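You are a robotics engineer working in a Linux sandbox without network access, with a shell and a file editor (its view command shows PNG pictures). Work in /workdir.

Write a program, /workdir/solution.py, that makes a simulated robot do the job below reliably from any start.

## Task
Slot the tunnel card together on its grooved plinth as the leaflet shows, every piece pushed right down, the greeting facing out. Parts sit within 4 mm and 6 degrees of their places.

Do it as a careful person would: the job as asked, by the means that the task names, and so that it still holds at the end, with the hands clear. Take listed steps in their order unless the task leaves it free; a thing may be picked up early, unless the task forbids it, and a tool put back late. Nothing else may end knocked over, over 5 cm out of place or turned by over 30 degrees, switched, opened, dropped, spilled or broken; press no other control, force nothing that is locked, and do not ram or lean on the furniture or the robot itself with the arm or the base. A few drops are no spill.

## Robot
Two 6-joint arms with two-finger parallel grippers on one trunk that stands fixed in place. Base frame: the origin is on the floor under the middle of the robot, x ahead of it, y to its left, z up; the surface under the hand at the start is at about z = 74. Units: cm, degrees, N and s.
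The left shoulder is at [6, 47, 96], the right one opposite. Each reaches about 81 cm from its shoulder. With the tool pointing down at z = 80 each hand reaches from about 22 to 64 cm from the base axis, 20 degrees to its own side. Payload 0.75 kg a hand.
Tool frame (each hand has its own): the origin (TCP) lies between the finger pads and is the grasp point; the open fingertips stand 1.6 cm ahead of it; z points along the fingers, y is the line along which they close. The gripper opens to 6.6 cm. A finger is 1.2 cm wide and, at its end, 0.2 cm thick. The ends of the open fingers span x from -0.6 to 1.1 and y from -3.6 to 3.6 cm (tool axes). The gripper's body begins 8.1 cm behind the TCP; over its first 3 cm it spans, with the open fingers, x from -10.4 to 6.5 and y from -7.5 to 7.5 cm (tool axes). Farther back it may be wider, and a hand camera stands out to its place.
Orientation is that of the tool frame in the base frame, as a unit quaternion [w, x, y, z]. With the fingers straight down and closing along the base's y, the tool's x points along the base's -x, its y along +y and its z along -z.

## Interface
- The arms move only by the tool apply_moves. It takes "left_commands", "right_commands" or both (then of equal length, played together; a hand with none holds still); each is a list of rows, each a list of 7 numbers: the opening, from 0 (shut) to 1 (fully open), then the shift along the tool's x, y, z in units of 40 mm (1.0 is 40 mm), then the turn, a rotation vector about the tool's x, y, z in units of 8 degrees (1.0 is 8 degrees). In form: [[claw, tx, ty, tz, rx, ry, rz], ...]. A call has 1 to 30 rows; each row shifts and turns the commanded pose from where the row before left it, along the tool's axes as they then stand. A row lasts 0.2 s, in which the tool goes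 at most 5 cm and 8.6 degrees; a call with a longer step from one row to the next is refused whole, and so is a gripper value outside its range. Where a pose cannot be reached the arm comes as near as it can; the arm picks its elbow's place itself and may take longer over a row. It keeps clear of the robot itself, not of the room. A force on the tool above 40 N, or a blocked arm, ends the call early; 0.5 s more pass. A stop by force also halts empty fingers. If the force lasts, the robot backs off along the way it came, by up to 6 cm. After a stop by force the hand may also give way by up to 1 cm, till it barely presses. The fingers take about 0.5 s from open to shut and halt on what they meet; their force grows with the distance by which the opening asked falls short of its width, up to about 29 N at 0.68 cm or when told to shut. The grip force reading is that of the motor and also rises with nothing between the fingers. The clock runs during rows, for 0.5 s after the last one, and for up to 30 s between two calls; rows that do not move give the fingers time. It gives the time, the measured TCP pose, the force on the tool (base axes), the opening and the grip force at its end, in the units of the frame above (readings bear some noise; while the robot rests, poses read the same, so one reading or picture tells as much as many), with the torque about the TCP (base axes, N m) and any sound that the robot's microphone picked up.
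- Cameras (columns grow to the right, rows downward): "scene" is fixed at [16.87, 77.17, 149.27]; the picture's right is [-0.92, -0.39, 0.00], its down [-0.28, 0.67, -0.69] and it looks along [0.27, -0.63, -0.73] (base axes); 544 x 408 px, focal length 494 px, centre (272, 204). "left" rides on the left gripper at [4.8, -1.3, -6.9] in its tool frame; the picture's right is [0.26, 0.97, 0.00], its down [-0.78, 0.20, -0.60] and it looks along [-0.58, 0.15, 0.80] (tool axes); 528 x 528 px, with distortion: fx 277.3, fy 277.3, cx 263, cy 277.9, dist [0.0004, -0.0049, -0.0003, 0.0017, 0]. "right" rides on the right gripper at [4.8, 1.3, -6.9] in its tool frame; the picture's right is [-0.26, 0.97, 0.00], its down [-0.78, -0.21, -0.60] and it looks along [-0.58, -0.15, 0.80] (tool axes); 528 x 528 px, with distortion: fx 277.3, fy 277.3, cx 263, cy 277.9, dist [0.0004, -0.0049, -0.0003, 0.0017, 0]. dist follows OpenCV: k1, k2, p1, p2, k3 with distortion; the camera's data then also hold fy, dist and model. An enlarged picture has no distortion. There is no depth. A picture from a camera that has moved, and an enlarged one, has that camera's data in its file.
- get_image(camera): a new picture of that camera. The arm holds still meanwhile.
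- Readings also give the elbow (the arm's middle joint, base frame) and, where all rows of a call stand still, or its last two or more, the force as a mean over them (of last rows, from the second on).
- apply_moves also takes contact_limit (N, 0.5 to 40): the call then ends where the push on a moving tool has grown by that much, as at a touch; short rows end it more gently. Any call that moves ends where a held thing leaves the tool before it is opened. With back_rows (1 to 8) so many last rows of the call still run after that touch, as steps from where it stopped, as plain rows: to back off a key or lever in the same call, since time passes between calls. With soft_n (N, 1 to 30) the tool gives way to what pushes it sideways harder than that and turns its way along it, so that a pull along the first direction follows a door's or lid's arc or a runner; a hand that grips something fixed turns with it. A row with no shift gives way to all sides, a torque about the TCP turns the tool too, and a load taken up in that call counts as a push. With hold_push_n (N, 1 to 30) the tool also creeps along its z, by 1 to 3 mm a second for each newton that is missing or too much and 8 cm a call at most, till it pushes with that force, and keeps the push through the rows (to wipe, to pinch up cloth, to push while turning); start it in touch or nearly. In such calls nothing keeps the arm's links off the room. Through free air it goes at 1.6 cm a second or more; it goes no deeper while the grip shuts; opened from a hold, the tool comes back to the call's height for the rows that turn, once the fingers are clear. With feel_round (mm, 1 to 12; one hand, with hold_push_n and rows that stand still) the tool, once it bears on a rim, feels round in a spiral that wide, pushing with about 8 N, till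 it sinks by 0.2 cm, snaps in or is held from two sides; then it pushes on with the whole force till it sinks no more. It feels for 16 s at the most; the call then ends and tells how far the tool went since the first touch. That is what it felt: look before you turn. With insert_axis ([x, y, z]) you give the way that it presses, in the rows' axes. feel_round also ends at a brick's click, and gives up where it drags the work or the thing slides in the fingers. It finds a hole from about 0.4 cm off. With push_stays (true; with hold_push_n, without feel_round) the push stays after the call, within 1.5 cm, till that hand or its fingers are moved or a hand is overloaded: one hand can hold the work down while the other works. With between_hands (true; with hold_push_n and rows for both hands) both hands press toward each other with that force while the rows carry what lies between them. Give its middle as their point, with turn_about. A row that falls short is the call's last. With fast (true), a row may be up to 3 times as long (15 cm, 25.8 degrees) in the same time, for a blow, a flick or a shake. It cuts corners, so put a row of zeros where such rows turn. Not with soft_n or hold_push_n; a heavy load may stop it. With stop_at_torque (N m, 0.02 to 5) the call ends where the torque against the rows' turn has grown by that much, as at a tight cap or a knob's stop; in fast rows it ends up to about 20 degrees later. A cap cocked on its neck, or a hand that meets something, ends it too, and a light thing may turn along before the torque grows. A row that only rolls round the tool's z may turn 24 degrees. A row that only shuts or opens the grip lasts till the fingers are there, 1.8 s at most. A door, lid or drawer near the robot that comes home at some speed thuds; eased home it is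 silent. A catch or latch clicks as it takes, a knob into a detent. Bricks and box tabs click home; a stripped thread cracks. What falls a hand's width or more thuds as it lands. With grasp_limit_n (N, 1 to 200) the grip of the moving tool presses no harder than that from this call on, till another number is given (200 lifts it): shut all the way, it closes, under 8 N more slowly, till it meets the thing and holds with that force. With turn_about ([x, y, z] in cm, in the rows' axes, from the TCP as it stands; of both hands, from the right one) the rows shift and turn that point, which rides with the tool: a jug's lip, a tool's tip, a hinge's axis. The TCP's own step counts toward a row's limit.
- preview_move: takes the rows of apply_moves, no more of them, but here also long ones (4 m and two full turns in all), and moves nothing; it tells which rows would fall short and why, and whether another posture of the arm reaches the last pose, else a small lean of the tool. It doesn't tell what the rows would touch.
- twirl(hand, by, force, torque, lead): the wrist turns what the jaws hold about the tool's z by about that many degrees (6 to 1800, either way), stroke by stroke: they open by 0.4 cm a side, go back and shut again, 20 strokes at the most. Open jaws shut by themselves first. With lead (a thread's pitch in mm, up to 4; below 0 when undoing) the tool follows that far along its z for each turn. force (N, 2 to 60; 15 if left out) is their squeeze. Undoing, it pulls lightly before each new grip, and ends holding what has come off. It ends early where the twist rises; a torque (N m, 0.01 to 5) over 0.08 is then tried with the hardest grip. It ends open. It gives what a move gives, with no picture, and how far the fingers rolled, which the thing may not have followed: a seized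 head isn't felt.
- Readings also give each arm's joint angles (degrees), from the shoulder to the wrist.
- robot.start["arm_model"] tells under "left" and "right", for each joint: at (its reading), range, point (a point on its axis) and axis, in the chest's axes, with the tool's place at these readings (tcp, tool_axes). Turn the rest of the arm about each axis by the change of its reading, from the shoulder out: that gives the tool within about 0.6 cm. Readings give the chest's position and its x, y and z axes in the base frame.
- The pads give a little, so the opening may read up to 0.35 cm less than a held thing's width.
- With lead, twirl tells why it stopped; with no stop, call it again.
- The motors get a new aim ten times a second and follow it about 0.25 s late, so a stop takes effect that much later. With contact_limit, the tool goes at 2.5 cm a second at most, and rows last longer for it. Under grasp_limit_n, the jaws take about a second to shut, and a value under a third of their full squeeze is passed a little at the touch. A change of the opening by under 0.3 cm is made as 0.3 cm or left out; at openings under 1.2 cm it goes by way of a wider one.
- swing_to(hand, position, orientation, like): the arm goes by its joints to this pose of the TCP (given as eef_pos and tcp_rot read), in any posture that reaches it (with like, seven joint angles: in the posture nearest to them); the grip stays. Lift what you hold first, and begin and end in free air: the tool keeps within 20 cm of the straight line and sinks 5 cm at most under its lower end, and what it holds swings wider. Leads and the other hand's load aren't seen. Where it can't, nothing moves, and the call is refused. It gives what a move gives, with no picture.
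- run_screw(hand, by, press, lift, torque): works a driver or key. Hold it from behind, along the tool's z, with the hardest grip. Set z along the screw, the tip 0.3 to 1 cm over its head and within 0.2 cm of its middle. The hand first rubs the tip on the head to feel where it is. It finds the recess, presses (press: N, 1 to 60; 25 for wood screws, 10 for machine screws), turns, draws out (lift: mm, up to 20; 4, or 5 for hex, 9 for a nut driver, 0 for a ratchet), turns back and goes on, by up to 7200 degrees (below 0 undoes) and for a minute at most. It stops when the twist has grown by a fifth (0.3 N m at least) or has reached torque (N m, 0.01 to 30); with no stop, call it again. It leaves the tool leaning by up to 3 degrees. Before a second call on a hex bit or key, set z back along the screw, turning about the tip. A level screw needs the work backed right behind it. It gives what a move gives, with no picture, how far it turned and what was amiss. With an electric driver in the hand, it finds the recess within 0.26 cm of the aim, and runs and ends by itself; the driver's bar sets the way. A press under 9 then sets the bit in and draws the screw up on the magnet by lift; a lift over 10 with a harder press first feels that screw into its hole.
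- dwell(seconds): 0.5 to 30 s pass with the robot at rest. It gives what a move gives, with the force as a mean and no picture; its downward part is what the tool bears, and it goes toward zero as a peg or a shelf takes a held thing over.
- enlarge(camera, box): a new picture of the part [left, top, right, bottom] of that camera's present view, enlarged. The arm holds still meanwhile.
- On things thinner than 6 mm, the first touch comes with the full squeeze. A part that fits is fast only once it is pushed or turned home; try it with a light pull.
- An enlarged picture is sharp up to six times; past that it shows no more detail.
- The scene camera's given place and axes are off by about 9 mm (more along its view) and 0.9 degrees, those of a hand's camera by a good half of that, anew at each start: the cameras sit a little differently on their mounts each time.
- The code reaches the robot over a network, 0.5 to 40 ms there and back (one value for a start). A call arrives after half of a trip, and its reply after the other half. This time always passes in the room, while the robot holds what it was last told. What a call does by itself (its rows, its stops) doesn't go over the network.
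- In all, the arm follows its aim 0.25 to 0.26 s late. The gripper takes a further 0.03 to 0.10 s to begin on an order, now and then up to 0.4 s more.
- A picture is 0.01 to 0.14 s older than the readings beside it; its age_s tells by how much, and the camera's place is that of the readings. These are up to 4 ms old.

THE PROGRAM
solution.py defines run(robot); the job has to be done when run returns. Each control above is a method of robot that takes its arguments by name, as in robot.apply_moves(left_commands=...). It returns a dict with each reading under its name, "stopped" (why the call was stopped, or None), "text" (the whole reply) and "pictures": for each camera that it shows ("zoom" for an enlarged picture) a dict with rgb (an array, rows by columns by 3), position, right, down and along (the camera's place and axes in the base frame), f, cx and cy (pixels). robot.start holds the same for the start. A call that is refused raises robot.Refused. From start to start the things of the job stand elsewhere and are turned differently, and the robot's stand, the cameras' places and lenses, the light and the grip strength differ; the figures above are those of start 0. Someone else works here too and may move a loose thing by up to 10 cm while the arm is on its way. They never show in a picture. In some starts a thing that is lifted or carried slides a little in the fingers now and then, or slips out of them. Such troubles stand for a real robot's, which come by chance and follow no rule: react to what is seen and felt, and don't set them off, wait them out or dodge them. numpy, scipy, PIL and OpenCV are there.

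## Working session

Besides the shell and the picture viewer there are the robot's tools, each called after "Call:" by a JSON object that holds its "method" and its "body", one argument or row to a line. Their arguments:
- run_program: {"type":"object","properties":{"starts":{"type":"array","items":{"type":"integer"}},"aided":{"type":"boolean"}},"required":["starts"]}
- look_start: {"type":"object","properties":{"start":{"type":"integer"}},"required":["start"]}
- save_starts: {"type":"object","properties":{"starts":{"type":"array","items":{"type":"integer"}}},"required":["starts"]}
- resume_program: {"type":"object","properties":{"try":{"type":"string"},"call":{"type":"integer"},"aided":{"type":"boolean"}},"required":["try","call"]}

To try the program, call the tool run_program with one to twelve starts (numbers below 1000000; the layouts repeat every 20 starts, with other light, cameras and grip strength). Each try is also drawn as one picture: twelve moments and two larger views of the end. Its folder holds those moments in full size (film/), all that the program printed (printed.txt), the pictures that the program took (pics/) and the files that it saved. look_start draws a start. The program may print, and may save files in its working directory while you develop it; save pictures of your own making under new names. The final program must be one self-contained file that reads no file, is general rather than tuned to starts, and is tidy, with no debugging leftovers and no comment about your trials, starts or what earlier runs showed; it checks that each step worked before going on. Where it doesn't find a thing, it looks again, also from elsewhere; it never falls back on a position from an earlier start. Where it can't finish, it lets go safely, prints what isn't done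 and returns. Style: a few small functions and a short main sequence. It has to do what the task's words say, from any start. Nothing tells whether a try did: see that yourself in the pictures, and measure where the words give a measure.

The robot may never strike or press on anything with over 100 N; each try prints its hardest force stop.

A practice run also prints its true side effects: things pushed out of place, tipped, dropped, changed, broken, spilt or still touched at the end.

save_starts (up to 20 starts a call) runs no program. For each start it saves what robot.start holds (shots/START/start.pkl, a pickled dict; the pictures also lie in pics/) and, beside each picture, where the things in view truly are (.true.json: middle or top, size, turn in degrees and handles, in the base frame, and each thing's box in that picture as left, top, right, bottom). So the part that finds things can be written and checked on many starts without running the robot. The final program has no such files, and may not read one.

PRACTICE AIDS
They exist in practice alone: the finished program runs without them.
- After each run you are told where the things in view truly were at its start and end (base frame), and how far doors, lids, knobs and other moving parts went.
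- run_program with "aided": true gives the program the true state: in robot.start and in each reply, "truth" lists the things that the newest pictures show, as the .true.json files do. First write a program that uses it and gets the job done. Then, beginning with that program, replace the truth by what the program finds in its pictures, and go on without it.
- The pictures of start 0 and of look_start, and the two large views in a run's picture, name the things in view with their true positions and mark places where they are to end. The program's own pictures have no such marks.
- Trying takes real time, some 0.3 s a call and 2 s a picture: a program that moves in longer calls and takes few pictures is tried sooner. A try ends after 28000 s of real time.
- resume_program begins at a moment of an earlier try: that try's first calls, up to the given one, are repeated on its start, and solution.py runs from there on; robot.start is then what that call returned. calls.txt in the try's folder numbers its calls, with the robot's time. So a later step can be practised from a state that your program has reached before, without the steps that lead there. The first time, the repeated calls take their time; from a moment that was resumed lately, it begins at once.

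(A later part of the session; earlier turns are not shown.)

Call:
{"method": "run_program", "body": {
  "starts": [72,73,74,76,77,78,79,80,83,84],
  "aided": true
}}

```text
start 72: the program ran to its end; ended at 5531 s after 2027 calls; force stops 0; side effects: none; picture: runs/066_start72/film.png
truly, at the start (base frame, cm): grooved plinth middle [39.9, 9.6, 76.3], turned 27.0 degrees; yellow back panel middle [47.2, 41.1, 80.7], turned -91.0 degrees; purple frame middle [36.1, -22.3, 80.7], turned -91.0 degrees; green frame middle [27.9, 41.5, 80.7], turned -91.0 degrees; pink frame middle [45.5, -22.5, 80.7], turned -91.0 degrees; white frame middle [37.3, 41.3, 80.7], turned -91.0 degrees; slotted strip middle [41.8, 26.2, 76.8], turned -91.0 degrees; slotted strip middle [32.3, 26.4, 76.8], turned -91.0 degrees; orange card butterfly middle [26.9, -19.3, 78.1], turned -91.0 degrees; blue card butterfly middle [27.1, -7.3, 78.1], turned -91.0 degrees; greeting plaque middle [39.1, -7.4, 76.9], turned -91.0 degrees; grey project board middle [36.5, 9.5, 75.1], turned -91.0 degrees; tunnel card leaflet middle [64.4, 7.8, 87.3], turned -95.0 degrees
truly, at the end (base frame, cm): grooved plinth middle [30.4, 6.7, 76.3], turned -91.0 degrees; yellow back panel middle [47.2, 41.1, 80.7], turned -91.0 degrees; purple frame middle [36.0, -22.3, 80.7], turned -91.0 degrees; green frame middle [27.8, 41.5, 80.7], turned -91.0 degrees; pink frame middle [45.5, -22.5, 80.7], turned -91.0 degrees; white frame middle [37.3, 41.3, 80.7], turned -91.0 degrees; slotted strip middle [41.8, 26.2, 76.8], turned -91.0 degrees; slotted strip middle [32.3, 26.4, 76.8], turned -91.0 degrees; orange card butterfly middle [26.9, -19.3, 78.1], turned -91.0 degrees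; blue card butterfly middle [27.1, -7.3, 78.1], turned -91.0 degrees; greeting plaque middle [39.1, -7.4, 76.9], turned -91.0 degrees
the plinth would not face the robot.
the plinth would not face the robot.
the plinth would not face the robot.
the plinth would not face the robot.
the plinth would not face the robot.
the plinth would not face the robot.
Not done: yellow back panel, purple frame, green frame, pink frame, white frame, left strip, right strip, orange butterfly, blue butterfly, greeting plaque

start 73: the program ran to its end; ended at 1360 s after 680 calls; force stops 0; side effects: none; picture: runs/066_start73/film.png
truly, at the start (base frame, cm): grooved plinth middle [45.7, 2.8, 76.3], turned 161.0 degrees; yellow back panel middle [58.0, 35.3, 80.7], turned -90.0 degrees; purple frame middle [48.2, -28.3, 80.7], turned -90.0 degrees; green frame middle [38.7, 35.3, 80.7], turned -90.0 degrees; pink frame middle [57.7, -28.3, 80.7], turned -90.0 degrees; white frame middle [48.2, 35.3, 80.7], turned -90.0 degrees; slotted strip middle [53.0, 20.3, 76.8], turned -90.0 degrees; slotted strip middle [43.5, 20.3, 76.8], turned -90.0 degrees; orange card butterfly middle [39.0, -25.5, 78.1], turned -90.0 degrees; blue card butterfly middle [39.0, -13.5, 78.1], turned -90.0 degrees; greeting plaque middle [51.0, -13.3, 76.9], turned -90.0 degrees; grey project board middle [48.0, 3.5, 75.1], turned -90.0 degrees
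truly, at the end (base frame, cm): grooved plinth middle [41.4, -0.4, 76.3], turned -94.0 degrees; yellow back panel middle [47.2, -0.7, 81.9], turned -94.0 degrees; purple frame middle [45.2, -0.5, 81.9], turned -94.0 degrees; green frame middle [43.2, -0.4, 81.9], turned -94.0 degrees; pink frame middle [41.2, -0.3, 81.9], turned -94.0 degrees; white frame middle [39.3, -0.1, 81.9], turned -94.0 degrees; slotted strip middle [42.9, -5.6, 87.3], turned -4.0 degrees; slotted strip middle [43.6, 4.8, 87.3], turned 176.0 degrees; orange card butterfly middle [37.6, 5.2, 79.3], turned -94.0 degrees; blue card butterfly middle [36.9, -5.3, 79.3], turned -94.0 degrees; greeting plaque middle [35.2, 0.1, 78.1], turned -94.0 degrees
the left strip does not go down.
yel 0.11 pur 0.17 gre 0.13 pin 0.09 whi 0.17 lef 0.20[-0.2   0.03 -0.  ] rig 0.08 ora 0.03 blu 0.11 gre 0.07

start 74: the program ran to its end; ended at 1209 s after 636 calls; force stops 0; side effects: none; picture: runs/066_start74/film.png
truly, at the start (base frame, cm): grooved plinth middle [38.0, -1.0, 76.3], turned -90.0 degrees; yellow back panel middle [47.1, 30.7, 80.7], turned -90.0 degrees; purple frame middle [37.2, -32.8, 80.7], turned -90.0 degrees; green frame middle [27.8, 30.8, 80.7], turned -90.0 degrees; pink frame middle [46.6, -32.9, 80.7], turned -90.0 degrees; white frame middle [37.3, 30.8, 80.7], turned -90.0 degrees; slotted strip middle [42.1, 15.7, 76.8], turned -90.0 degrees; slotted strip middle [32.6, 15.8, 76.8], turned -90.0 degrees; orange card butterfly middle [27.9, -30.0, 78.1], turned -90.0 degrees; blue card butterfly middle [28.0, -18.0, 78.1], turned -90.0 degrees; greeting plaque middle [40.0, -17.9, 76.9], turned -90.0 degrees; grey project board middle [37.0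, -1.0, 75.1], turned -90.0 degrees; tunnel card leaflet middle [67.1, -4.8, 87.3], turned -98.0 degrees
truly, at the end (base frame, cm): grooved plinth middle [33.5, 0.4, 76.3], turned -93.0 degrees; yellow back panel middle [39.3, 0.0, 81.9], turned -93.0 degrees; purple frame middle [37.3, 0.2, 81.9], turned -93.0 degrees; green frame middle [35.3, 0.3, 81.9], turned -93.0 degrees; pink frame middle [33.3, 0.4, 81.9], turned -93.0 degrees; white frame middle [31.3, 0.4, 81.9], turned -93.0 degrees; slotted strip middle [35.0, -4.9, 87.3], turned 177.0 degrees; slotted strip middle [35.6, 5.4, 87.3], turned -3.0 degrees; orange card butterfly middle [29.6, 5.9, 79.3], turned -94.0 degrees; blue card butterfly middle [29.1, -4.6, 79.3], turned -93.0 degrees; greeting plaque middle [27.4, 0.8, 78.1], turned -93.0 degrees
the orange butterfly is not seen in the fingers.
yel 0.10 pur 0.01 gre 0.01 pin 0.01 whi 0.12 lef 0.05 rig 0.08 ora 0.02 blu 0.10 gre 0.12

start 76: the program ran to its end; ended at 1144 s after 586 calls; force stops 0; side effects: none; picture: runs/066_start76/film.png
truly, at the start (base frame, cm): grooved plinth middle [41.1, -0.1, 76.3], turned -80.0 degrees; yellow back panel middle [53.0, 30.3, 80.7], turned -90.0 degrees; purple frame middle [43.2, -33.3, 80.7], turned -90.0 degrees; green frame middle [33.7, 30.3, 80.7], turned -90.0 degrees; pink frame middle [52.7, -33.3, 80.7], turned -90.0 degrees; white frame middle [43.2, 30.3, 80.7], turned -90.0 degrees; slotted strip middle [48.0, 15.3, 76.8], turned -90.0 degrees; slotted strip middle [38.5, 15.3, 76.8], turned -90.0 degrees; orange card butterfly middle [34.0, -30.5, 78.1], turned -90.0 degrees; blue card butterfly middle [34.0, -18.5, 78.1], turned -90.0 degrees; greeting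 plaque middle [46.0, -18.3, 76.9], turned -90.0 degrees; grey project board middle [43.0, -1.5, 75.1], turned -90.0 degrees; tunnel card leaflet middle [69.6, -5.7, 87.3], turned -90.0 degrees
truly, at the end (base frame, cm): grooved plinth middle [37.9, -0.6, 76.3], turned -93.0 degrees; yellow back panel middle [43.7, -0.8, 81.9], turned -93.0 degrees; purple frame middle [41.7, -0.7, 81.9], turned -93.0 degrees; green frame middle [39.7, -0.6, 81.9], turned -93.0 degrees; pink frame middle [37.7, -0.5, 81.9], turned -93.0 degrees; white frame middle [35.7, -0.5, 81.9], turned -93.0 degrees; slotted strip middle [39.5, -5.8, 87.3], turned -3.0 degrees; slotted strip middle [39.9, 4.5, 87.3], turned -3.0 degrees; orange card butterfly middle [33.9, 4.9, 79.3], turned -93.0 degrees; blue card butterfly middle [33.4, -5.7, 79.3], turned -92.0 degrees; greeting plaque middle [31.7, -0.3, 78.1], turned -92.0 degrees

yel 0.10 pur 0.10 gre 0.09 pin 0.09 whi 0.02 lef 0.09 rig 0.08 ora 0.08 blu 0.04 gre 0.03

start 77: the program ran to its end; ended at 1319 s after 692 calls; force stops 0; side effects: none; picture: runs/066_start77/film.png
truly, at the start (base frame, cm): grooved plinth middle [43.9, 3.4, 76.3], turned 43.0 degrees; yellow back panel middle [52.5, 35.3, 80.7], turned -92.0 degrees; purple frame middle [40.4, -27.9, 80.7], turned -92.0 degrees; green frame middle [33.2, 36.0, 80.7], turned -92.0 degrees; pink frame middle [49.8, -28.2, 80.7], turned -92.0 degrees; white frame middle [42.7, 35.7, 80.7], turned -92.0 degrees; slotted strip middle [46.9, 20.5, 76.8], turned -92.0 degrees; slotted strip middle [37.4, 20.9, 76.8], turned -92.0 degrees; orange card butterfly middle [31.2, -24.7, 78.1], turned -92.0 degrees; blue card butterfly middle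 [31.7, -12.7, 78.1], turned -92.0 degrees; greeting plaque middle [43.7, -13.0, 76.9], turned -92.0 degrees; grey project board middle [41.3, 3.9, 75.1], turned -92.0 degrees
truly, at the end (base frame, cm): grooved plinth middle [34.4, 0.8, 76.3], turned -89.0 degrees; yellow back panel middle [40.2, 0.8, 81.9], turned -89.0 degrees; purple frame middle [38.2, 0.8, 81.9], turned -89.0 degrees; green frame middle [36.2, 0.8, 81.9], turned -89.0 degrees; pink frame middle [34.2, 0.7, 81.9], turned -89.0 degrees; white frame middle [32.2, 0.7, 81.9], turned -89.0 degrees; slotted strip middle [36.3, -4.4, 87.3], turned -179.0 degrees; slotted strip middle [36.2, 5.9, 87.3], turned 1.0 degrees; orange card butterfly middle [30.2, 6.0, 79.3], turned -90.0 degrees; blue card butterfly middle [30.3, -4.5, 79.3], turned -89.0 degrees; greeting plaque middle [28.3, 0.8, 78.1], turned -89.0 degrees

yel 0.10 pur 0.07 gre 0.03 pin 0.10 whi 0.06 lef 0.11 rig 0.09 ora 0.10 blu 0.07 gre 0.15

start 78: the program ran to its end; ended at 1195 s after 611 calls; force stops 0; side effects: none; picture: runs/066_start78/film.png
truly, at the start (base frame, cm): grooved plinth middle [40.7, 8.7, 76.3], turned 77.0 degrees; yellow back panel middle [55.7, 41.4, 80.7], turned -89.0 degrees; purple frame middle [46.8, -22.3, 80.7], turned -89.0 degrees; green frame middle [36.4, 41.2, 80.7], turned -89.0 degrees; pink frame middle [56.3, -22.1, 80.7], turned -89.0 degrees; white frame middle [45.9, 41.3, 80.7], turned -89.0 degrees; slotted strip middle [50.9, 26.4, 76.8], turned -89.0 degrees; slotted strip middle [41.4, 26.2, 76.8], turned -89.0 degrees; orange card butterfly middle [37.6, -19.6, 78.1], turned -89.0 degrees; blue card butterfly middle [37.4, -7.6, 78.1], turned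 -89.0 degrees; greeting plaque middle [49.4, -7.2, 76.9], turned -89.0 degrees; grey project board middle [46.1, 9.5, 75.1], turned -89.0 degrees; tunnel card leaflet middle [75.5, 8.0, 87.3], turned -83.0 degrees
truly, at the end (base frame, cm): grooved plinth middle [39.3, 5.1, 76.3], turned -88.0 degrees; yellow back panel middle [45.1, 5.3, 81.9], turned -88.0 degrees; purple frame middle [43.1, 5.2, 81.9], turned -88.0 degrees; green frame middle [41.1, 5.2, 81.9], turned -88.0 degrees; pink frame middle [39.1, 5.1, 81.9], turned -88.0 degrees; white frame middle [37.1, 5.0, 81.9], turned -88.0 degrees; slotted strip middle [41.3, 0.0, 87.3], turned 2.0 degrees; slotted strip middle [41.0, 10.4, 87.3], turned -178.0 degrees; orange card butterfly middle [35.0, 10.3, 79.3], turned -89.0 degrees; blue card butterfly middle [35.3, -0.3, 79.3], turned -89.0 degrees; greeting plaque middle [33.1, 4.9, 78.1], turned -88.0 degrees

yel 0.00 pur 0.03 gre 0.04 pin 0.01 whi 0.02 lef 0.13 rig 0.03 ora 0.10 blu 0.05 gre 0.02

start 79: the program ran to its end; ended at 1283 s after 613 calls; force stops 0; side effects: none; picture: runs/066_start79/film.png
truly, at the start (base frame, cm): grooved plinth middle [38.7, 13.5, 76.3], turned 30.0 degrees; yellow back panel middle [52.3, 45.5, 80.7], turned -91.0 degrees; purple frame middle [41.8, -18.0, 80.7], turned -91.0 degrees; green frame middle [33.0, 45.7, 80.7], turned -91.0 degrees; pink frame middle [51.3, -18.1, 80.7], turned -91.0 degrees; white frame middle [42.5, 45.6, 80.7], turned -91.0 degrees; slotted strip middle [47.1, 30.5, 76.8], turned -91.0 degrees; slotted strip middle [37.6, 30.6, 76.8], turned -91.0 degrees; orange card butterfly middle [32.6, -15.1, 78.1], turned -91.0 degrees; blue card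 butterfly middle [32.7, -3.1, 78.1], turned -91.0 degrees; greeting plaque middle [44.7, -3.0, 76.9], turned -91.0 degrees; grey project board middle [41.9, 13.8, 75.1], turned -91.0 degrees; tunnel card leaflet middle [71.3, 13.1, 87.3], turned -81.0 degrees
truly, at the end (base frame, cm): grooved plinth middle [37.1, 11.0, 76.3], turned -91.0 degrees; yellow back panel middle [42.9, 10.9, 81.9], turned -91.0 degrees; purple frame middle [40.8, 10.9, 81.9], turned -91.0 degrees; green frame middle [38.9, 10.9, 81.9], turned -91.0 degrees; pink frame middle [36.9, 11.0, 81.9], turned -91.0 degrees; white frame middle [34.9, 11.0, 81.9], turned -91.0 degrees; slotted strip middle [38.9, 16.1, 87.3], turned -1.0 degrees; slotted strip middle [38.8, 5.8, 87.3], turned -1.0 degrees; orange card butterfly middle [32.9, 16.4, 79.3], turned -90.0 degrees; blue card butterfly middle [32.8, 5.9, 79.3], turned -90.0 degrees; greeting plaque middle [30.9, 11.1, 78.1], turned -91.0 degrees; grey project board middle [41.9, 13.8, 75.1], turned -91.0 degrees
the left strip is not seen in its place.
yel 0.00 pur 0.10 gre 0.07 pin 0.00 whi 0.04 lef 0.09 rig 0.03 ora 0.10 blu 0.13 gre 0.01

start 80: the program ran to its end; ended at 1603 s after 884 calls; force stops 0; side effects: none; picture: runs/066_start80/film.png
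truly, at the start (base frame, cm): grooved plinth middle [43.7, 11.2, 76.3], turned 87.0 degrees; yellow back panel middle [50.7, 45.0, 80.7], turned -90.0 degrees; purple frame middle [41.3, -18.6, 80.7], turned -90.0 degrees; green frame middle [31.4, 44.9, 80.7], turned -90.0 degrees; pink frame middle [50.8, -18.6, 80.7], turned -90.0 degrees; white frame middle [40.9, 45.0, 80.7], turned -90.0 degrees; slotted strip middle [45.8, 30.0, 76.8], turned -90.0 degrees; slotted strip middle [36.3, 30.0, 76.8], turned -90.0 degrees; orange card butterfly middle [32.0, -15.9, 78.1], turned -90.0 degrees; blue card butterfly middle [32.0, -3.9, 78.1], turned -90.0 degrees; greeting plaque middle [44.0, -3.6, 76.9], turned -90.0 degrees; grey project board middle [40.9, 13.2, 75.1], turned -90.0 degrees; tunnel card leaflet middle [70.1, 5.7, 87.3], turned -94.0 degrees
truly, at the end (base frame, cm): grooved plinth middle [35.0, 9.9, 76.3], turned -91.0 degrees; yellow back panel middle [40.8, 9.8, 81.9], turned -91.0 degrees; purple frame middle [38.8, 9.9, 81.9], turned -91.0 degrees; green frame middle [36.8, 9.9, 81.9], turned -91.0 degrees; pink frame middle [34.8, 10.0, 81.9], turned -91.0 degrees; white frame middle [32.8, 10.1, 81.9], turned -91.0 degrees; slotted strip middle [36.9, 15.1, 87.3], turned -2.0 degrees; slotted strip middle [36.7, 4.8, 87.3], turned -2.0 degrees; orange card butterfly middle [30.9, 15.3, 79.3], turned -92.0 degrees; blue card butterfly middle [30.7, 4.8, 79.3], turned -91.0 degrees; greeting plaque middle [28.8, 10.0, 78.1], turned -91.0 degrees; grey project board middle [40.8, 13.2, 75.1], turned -90.0 degrees
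the pink frame does not find its groove.
the left strip is not seen in its place.
yel 0.00 pur 0.07 gre 0.03 pin 0.10 whi 0.16 lef 0.09 rig 0.07 ora 0.03 blu 0.13 gre 0.01

start 83: the program ran to its end; ended at 5738 s after 2076 calls; force stops 0; side effects: none; picture: runs/066_start83/film.png
truly, at the start (base frame, cm): grooved plinth middle [33.7, 16.6, 76.3], turned -5.0 degrees; yellow back panel middle [48.0, 50.3, 80.7], turned -90.0 degrees; purple frame middle [38.2, -13.3, 80.7], turned -90.0 degrees; green frame middle [28.7, 50.3, 80.7], turned -90.0 degrees; pink frame middle [47.7, -13.3, 80.7], turned -90.0 degrees; white frame middle [38.2, 50.3, 80.7], turned -90.0 degrees; slotted strip middle [43.0, 35.3, 76.8], turned -90.0 degrees; slotted strip middle [33.5, 35.3, 76.8], turned -90.0 degrees; orange card butterfly middle [29.0, -10.5, 78.1], turned -90.0 degrees; blue card butterfly middle [29.0, 1.5, 78.1], turned -90.0 degrees; greeting plaque middle [41.0, 1.7, 76.9], turned -90.0 degrees; grey project board middle [38.0, 18.5, 75.1], turned -90.0 degrees; tunnel card leaflet middle [64.0, 17.3, 87.3], turned -91.0 degrees
truly, at the end (base frame, cm): grooved plinth middle [30.9, 14.0, 76.3], turned -81.0 degrees; yellow back panel middle [48.0, 50.3, 80.7], turned -90.0 degrees; purple frame middle [38.1, -13.3, 80.7], turned -90.0 degrees; green frame middle [28.7, 50.3, 80.7], turned -90.0 degrees; pink frame middle [47.6, -13.3, 80.7], turned -90.0 degrees; white frame middle [38.2, 50.3, 80.7], turned -90.0 degrees; slotted strip middle [43.0, 35.3, 76.8], turned -90.0 degrees; slotted strip middle [33.5, 35.3, 76.8], turned -90.0 degrees; orange card butterfly middle [29.0, -10.5, 78.1], turned -90.0 degrees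; blue card butterfly middle [29.0, 1.5, 78.1], turned -90.0 degrees; greeting plaque middle [41.0, 1.7, 76.9], turned -90.0 degrees; grey project board middle [38.0, 18.5, 75.1], turned -90.0 degrees
the plinth would not face the robot.
the plinth would not face the robot.
the plinth would not face the robot.
the plinth would not face the robot.
the plinth would not face the robot.
the plinth would not face the robot.
Not done: yellow back panel, purple frame, green frame, pink frame, white frame, left strip, right strip, orange butterfly, blue butterfly, greeting plaque

start 84: the program ran to its end; ended at 1405 s after 900 calls; force stops 0; side effects: none; picture: runs/066_start84/film.png
truly, at the start (base frame, cm): grooved plinth middle [46.8, 4.4, 76.3], turned -91.0 degrees; yellow back panel middle [56.4, 36.0, 80.7], turned -91.0 degrees; purple frame middle [45.4, -27.4, 80.7], turned -91.0 degrees; green frame middle [37.1, 36.4, 80.7], turned -91.0 degrees; pink frame middle [54.9, -27.6, 80.7], turned -91.0 degrees; white frame middle [46.6, 36.2, 80.7], turned -91.0 degrees; slotted strip middle [51.1, 21.1, 76.8], turned -91.0 degrees; slotted strip middle [41.6, 21.3, 76.8], turned -91.0 degrees; orange card butterfly middle [36.2, -24.4, 78.1], turned -91.0 degrees; blue card butterfly middle [36.5, -12.4, 78.1], turned -91.0 degrees; greeting plaque middle [48.5, -12.5, 76.9], turned -91.0 degrees; grey project board middle [45.8, 4.4, 75.1], turned -91.0 degrees; tunnel card leaflet middle [75.9, -1.7, 87.3], turned -91.0 degrees
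truly, at the end (base frame, cm): grooved plinth middle [39.7, 0.9, 76.3], turned -96.0 degrees; yellow back panel middle [45.7, 0.3, 81.9], turned -96.0 degrees; purple frame middle [45.1, -26.9, 81.3], turned -91.0 degrees; green frame middle [37.0, 36.4, 80.7], turned -91.0 degrees; pink frame middle [54.6, -27.6, 80.7], turned -91.0 degrees; white frame middle [46.5, 36.2, 80.7], turned -91.0 degrees; slotted strip middle [51.1, 21.1, 76.8], turned -91.0 degrees; slotted strip middle [41.6, 21.3, 76.8], turned -91.0 degrees; orange card butterfly middle [36.0, -24.4, 78.1], turned -91.0 degrees; blue card butterfly middle [36.3, -12.4, 78.1], turned -91.0 degrees; greeting plaque middle [48.3, -12.5, 76.9], turned -91.0 degrees
the purple frame does not find its groove.
the purple frame does not find its groove.
the purple frame does not find its groove.
the purple frame does not find its groove.
the purple frame does not find its groove.
the purple frame does not find its groove.
Not done: purple frame, green frame, pink frame, white frame, left strip, right strip, orange butterfly, blue butterfly, greeting plaque
yel 0.23[-0.03  0.23  0.  ] t3 pur 27.46 t7 y5 gre 35.99 t4 y5 pin 32.29 t4 y5 whi 36.22 t4 y5 lef 18.71 y-85 rig 27.77 y-85 ora 31.03 y5 blu 8.66 y5 gre 20.42 y5
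```

```bash
cd /workdir; wc -l src/*.py; ls; ls runs 2>/dev/null | tail -20; cat src/a_base.py src/b_arm.py
```

```text
  103 src/a_base.py
  188 src/b_arm.py
  172 src/c_vision.py
   58 src/d_plinth.py
   95 src/e_pieces.py
  163 src/f_cell.py
   97 src/g_calibrate.py
   77 src/h_survey.py
  134 src/i_push.py
  236 src/j_pick.py
  212 src/k_insert.py
   77 src/z_main.py
 1612 total
__pycache__
dev
lay.py
lay.txt
lay2.py
pics
runs
shots
solution.py
src
src_bak_0535
src_bak_0700
src_bak_1000
start0
064_start73
064_start74
064_start75
064_start76
064_start77
064_start78
064_start79
064_start80
064_start84
065_start75
066_start72
066_start73
066_start74
066_start76
066_start77
066_start78
066_start79
066_start80
066_start83
066_start84
"""Slots the tunnel card together on its plinth, in the leaflet's order.

Units are cm and degrees; poses are 4 x 4 matrices.
"""
import functools
import itertools
from dataclasses import dataclass

import cv2
import numpy as np
from numpy.linalg import inv, norm
from scipy.linalg import eigh
from scipy.optimize import least_squares, linear_sum_assignment
from scipy.spatial import ConvexHull
from scipy.spatial.transform import Rotation


class Trouble(Exception):
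    """A step that could not be done."""


# ---------------------------------------------------------------- poses

def pose(axes, place=(0, 0, 0)):
    out = np.eye(4)
    out[:3, :3], out[:3, 3] = axes, place
    return out


def shift(x=0.0, y=0.0, z=0.0):
    return pose(np.eye(3), (x, y, z))


def turn(axis, degrees):
    i, j = {"x": (1, 2), "y": (2, 0), "z": (0, 1)}[axis]
    c, s = np.cos(np.radians(degrees)), np.sin(np.radians(degrees))
    out = np.eye(4)
    out[i, i], out[i, j], out[j, i], out[j, j] = c, -s, s, c
    return out


def twist(v):
    """The pose of a shift v[:3] and a rotation vector v[3:]."""
    return pose(Rotation.from_rotvec(v[3:6], degrees=True).as_matrix(), v[:3])


def untwist(T):
    return np.r_[T[:3, 3], Rotation.from_matrix(T[:3, :3]).as_rotvec(degrees=True)]


def apply(T, points):
    return np.asarray(points, float) @ T[:3, :3].T + T[:3, 3]


def heading(T):
    return np.degrees(np.arctan2(T[1, 0], T[0, 0]))


def level(T, height):
    """T laid flat at a height."""
    return shift(T[0, 3], T[1, 3], height) @ turn("z", heading(T))


def wrap(degrees):
    return (degrees + 180) % 360 - 180


def between(start, end, step, swing=7.0):
    """Poses along the straight way from start to end, without the start."""
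    way = untwist(inv(start) @ end)
    count = max(1, int(np.ceil(max(norm(way[:3]) / step, norm(way[3:]) / swing))))
    return [start @ twist(way * k / count) for k in range(1, count + 1)]


class Body:
    """A convex body: its corners and the planes that bound it."""

    def __init__(self, corners, planes=None):
        self.corners = np.array(corners, float)
        if planes is None:
            planes = np.unique(ConvexHull(self.corners).equations.round(6), axis=0)
        self.planes = planes

    def at(self, T):
        return Body(apply(T, self.corners), self.planes @ inv(T))

    def distance(self, points):
        return (points @ self.planes[:, :3].T + self.planes[:, 3]).max(1).min(initial=99.0)

    def hides(self, eye, points):
        slope = (points - eye) @ self.planes[:, :3].T + 1e-12
        cut = -(self.planes[:, :3] @ eye + self.planes[:, 3]) / slope
        return np.where(slope < 0, cut, 0).max(1) < np.where(slope > 0, cut, 1).min(1).clip(max=1)

    def cloud(self):
        """Points spread through the body."""
        a, b = self.corners[np.array(np.triu_indices(len(self.corners)))]
        long = norm(a - b, axis=1) > 12
        return np.vstack([(a + b) / 2, *((k * a + (8 - k) * b)[long] / 8 for k in (1, 2, 3, 5, 6, 7))])


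def block(low, high):
    return Body([(x, y, z) for x in (low[0], high[0]) for y in (low[1], high[1]) for z in (low[2], high[2])])


# ---------------------------------------------------------------- the arms

ELBOW, FOREARM, HAND = np.array([5.95, 0, 30.0]), 30.0, 19.98
JOINT_LOW = np.array([-170, -40, 25, -150, 12, -168])
JOINT_HIGH = np.array([170, 67, 172, 150, 121, 168])
CAMERA_TWIST = {"left": (4.763, -1.269, -6.9, -31.16, -23.98, 72.4),
                "right": (4.763, 1.269, -6.9, -25.69, -33.35, 100.77)}
FRICTION = np.array([0.18, 1.0, 0.4, 0.25, 0.27, 0.18])
FULL_OPENING, TIP = 6.6, 1.6
DOWN = turn("y", 180)

FINGER = Body([(x, y, z) for z, half, ys in ((TIP, 0.65, (0, 0.2)), (-3.7, 2.3, (0.2, 2.5)),
                                             (-5.4, 2.9, (0.3, 2.8)), (-7.3, 2.3, (0.3, 2.8)))
               for x in (-half, half) for y in ys])
RAIL = Body([(x, y, z) for x, z in ((-1.8, -7.3), (1.8, -7.3), (2.1, -9.9), (-3, -9.9)) for y in (-7.5, 7.5)])
HOUSING = Body([(x, y, z) for x, z in ((-2.5, -8.6), (-10.4, -9.5), (-11.3, -11.8), (-7.2, -13.7), (-2.5, -13.2))
                for y in (-2.3, 2.3)])
CAMERA_CASE = block((2.0, -1.2, -9.4), (6.4, 1.2, -7.0))
WRIST = block((-3.7, -3.5, -23.0), (3.0, 3.5, -9.9))
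STAND_FRONT, STAND_TOP = 18.2, 84.2
STAND = block((-20, -50, 60), (STAND_FRONT, 50, STAND_TOP))
LINK = block((-3.5, -3.5, -3.0), (3.5, 3.5, FOREARM))


class Arm:
    """One arm. Its poses are true ones: the readings put right by self.errors, which holds
    the twist of its stand, the offsets of its six joints and the twist of its camera."""

    def __init__(self, robot, side):
        self.robot, self.side, self.sign = robot, side, 1 if side == "right" else -1
        model = robot.start["arm_model"][side]
        self.shoulder = np.add(model["point"][1], np.round(robot.start["chest position"], 1))
        self.lens = robot.start["pictures"][side]
        self.mount = twist(np.array(CAMERA_TWIST[side]))
        self.errors = np.zeros(18)
        self.take(robot.start)
        self.aim = self.command = self.joints
        self.opening, self.sag, self.sense = self.width, np.zeros(6), np.zeros(6)
        self.load = self.hold = None

    def elbow(self, q):
        return shift(*self.shoulder) @ turn("z", self.sign * q[0]) @ turn("y", q[1]) @ shift(*ELBOW) @ turn("y", q[2])

    def forward(self, q):
        wrist = turn("z", self.sign * q[3]) @ turn("y", q[4]) @ turn("z", self.sign * q[5])
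        return self.elbow(q) @ shift(z=FOREARM) @ wrist @ shift(z=HAND)

    def inverse(self, T):
        w = apply(T, (0, 0, -HAND)) - self.shoulder
        upper, crank = norm(ELBOW), np.degrees(np.arctan2(ELBOW[0], ELBOW[2]))
        bend = np.arccos(np.clip((w @ w - upper ** 2 - FOREARM ** 2) / (2 * upper * FOREARM), -1, 1))
        swing = np.degrees(np.arctan2(w[1], w[0]))
        lean = np.degrees(np.arctan2(norm(w[:2]), w[2])
                          - np.arctan2(FOREARM * np.sin(bend), upper + FOREARM * np.cos(bend)))
        W = (turn("z", swing) @ turn("y", lean + np.degrees(bend))).T @ T
        roll, pitch, spin = np.degrees([np.arctan2(W[1, 2], W[0, 2]), np.arccos(np.clip(W[2, 2], -1, 1)),
                                        np.arctan2(W[2, 1], -W[2, 0])])
        return np.array([self.sign * swing, lean - crank, np.degrees(bend) + crank,
                         self.sign * roll, pitch, self.sign * spin])

    def tool_at(self, q, errors=None):
        errors = self.errors if errors is None else errors
        return twist(errors[:6]) @ self.forward(q + errors[6:12])

    def camera_at(self, q, errors=None):
        errors = self.errors if errors is None else errors
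        return self.tool_at(q, errors) @ self.mount @ twist(errors[12:])

    def joints_for(self, T):
        return self.inverse(inv(twist(self.errors[:6])) @ T) - self.errors[6:12]

    def slack(self, q):
        """How many degrees these joints are from the nearest limit."""
        return min((q - JOINT_LOW).min(), (JOINT_HIGH - q).min())

    @property
    def tool(self):
        return self.tool_at(self.joints)

    @property
    def carried(self):
        """The pose of the piece in the fingers."""
        return self.tool @ self.hold

    @property
    def gripping(self):
        return self.opening == 0 and self.width > 0.05

    @staticmethod
    def fingers(T, opening):
        return [FINGER.at(T @ np.diag([1, side, 1, 1]) @ shift(y=max(opening, 0) / 2)) for side in (1, -1)]

    def hand(self, T, opening):
        return [*self.fingers(T, opening), RAIL.at(T), HOUSING.at(T), WRIST.at(T),
                CAMERA_CASE.at(T @ shift(y=1.4 * self.sign))]

    def bodies(self, q, opening, laden=True):
        T = self.tool_at(q)
        load = [self.load.kind.body.at(T @ self.hold)] if self.load and laden else []
        return [*self.hand(T, opening), LINK.at(self.elbow(q)), *load]

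    def take(self, reply):
        """Keeps a reply's readings."""
        w, x, y, z = reply[self.side + "_tcp_rot"]
        self.joints = self.inverse(pose(Rotation.from_quat((x, y, z, w)).as_matrix(), reply[self.side + "_eef_pos"]))
        self.width = reply[self.side + "_width"]
        self.force = np.array(reply[self.side + "_wrist_force"])
        self.reply = reply

    def play(self, aims, rest=0, opening=None):
        """Runs through joint aims, one a row, with a lead for the joints' sag and friction.
        Then it rests for some rows, in which the fingers go to the opening; the last of them takes
        the lead for friction off, under which the joints would creep on."""
        rows, last = [], self.forward(self.command)
        for index, aim in enumerate(aims + aims[-1:] * rest):
            if index >= len(aims) and opening is not None:
                self.opening = opening
            self.sense = np.clip(self.sense + (aim - self.aim) / 0.06, -1, 1)
            if rest and index == len(aims) + rest - 1:
                self.sense = np.zeros(6)
            self.aim, self.command = aim, aim + self.sag + FRICTION * self.sense
            for T in between(last, self.forward(self.command), 4.8, 8.4):
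                way, last = untwist(inv(last) @ T), T
                rows.append([min(1.0, self.opening / FULL_OPENING), *(way[:3] / 4).tolist(), *(way[3:] / 8).tolist()])
        for first in range(0, len(rows), 30):
            reply = self.robot.apply_moves(**{self.side + "_commands": rows[first:first + 30]})
            self.take(reply)
            if reply["stopped"] or f"{self.side} hand out" in reply["text"]:
                self.anchor()
                raise Trouble(f"the {self.side} arm was held up: {reply['stopped'] or 'out of reach'}")

    def anchor(self):
        """Commands the arm to stay where it is."""
        self.aim, self.command, self.sense = self.joints, self.joints + self.sag, np.zeros(6)
        T = self.forward(self.command)
        try:
            self.take(self.robot.swing_to(hand=self.side, position=T[:3, 3].tolist(), like=self.reply[self.side + "_joint angles"],
                                          orientation=np.roll(Rotation.from_matrix(T[:3, :3]).as_quat(), 1).tolist()))
        except self.robot.Refused:
            self.command = self.joints

    def learn_sag(self, share=0.4):
        self.sag = self.sag + share * np.clip(self.aim - self.joints, -1, 1)

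    def move(self, *poses, step=1.5, rest=0):
        self.play(self.line(*poses, step=step), rest)

    def settle(self, T, onward, point=(0, 0, TIP), tolerance=0.1):
        """Brings a point of the tool to where T has it, ready to go on toward the pose onward."""
        q = self.joints_for(T)
        run_up = np.sign(self.joints_for(onward) - q) * (0.3, 0.3, 0.35, 0.5, 0.5, 0.5)
        for _ in range(5):
            self.play([q - run_up * k for k in (1, 1, 0.67, 0.33, 0)])
            if norm(apply(self.tool, point) - apply(T, point)) < tolerance:
                break
            self.learn_sag(0.7)

    def line(self, *poses, step):
        """Joint aims through poses on straight lines, by step cm a row."""
        aims, last = [], self.tool_at(self.aim)
        for goal in poses:
            aims += [self.joints_for(T) for T in between(last, goal, step)]
            last = goal
        if min(map(self.slack, aims)) < -4:
            raise Trouble(f"the {self.side} arm does not reach {last[:3, 3].round(1)}")
        return aims

    def grip(self, opening):
        self.opening = opening
        self.play([self.aim], rest=1)

    def look(self, points=None, margin=1.0):
        """An enlarged picture that holds these points, as far as the camera sees them."""
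        size, f = self.lens["rgb"].shape[0], self.lens["f"]
        box = [0, 0, size, size]
        if points is not None:
            seen = apply(inv(self.camera_at(self.joints)), points)
            depth = np.maximum(seen[:, 2:], 2.0)
            pixels = np.clip(f * seen[:, :2] / depth + (self.lens["cx"], self.lens["cy"]), 0, size)
            half = int(np.clip(np.ptp(pixels, axis=0).max() / 2 + margin * f / np.median(depth), size / 12, size / 2))
            middle = np.clip((pixels.min(0) + pixels.max(0)) / 2, half, size - half).astype(int)
            box = np.r_[middle - half, middle + half].tolist()
        picture = self.robot.enlarge(camera=self.side, box=box)["pictures"]["zoom"]
        axes = Rotation.from_matrix(np.c_[picture["right"], picture["down"], picture["along"]]).as_matrix()
        self.joints = self.inverse(pose(axes, picture["position"]) @ inv(self.mount))
        return View(picture, self.camera_at(self.joints), self.joints, [STAND, *self.fingers(self.tool, self.width)])
```

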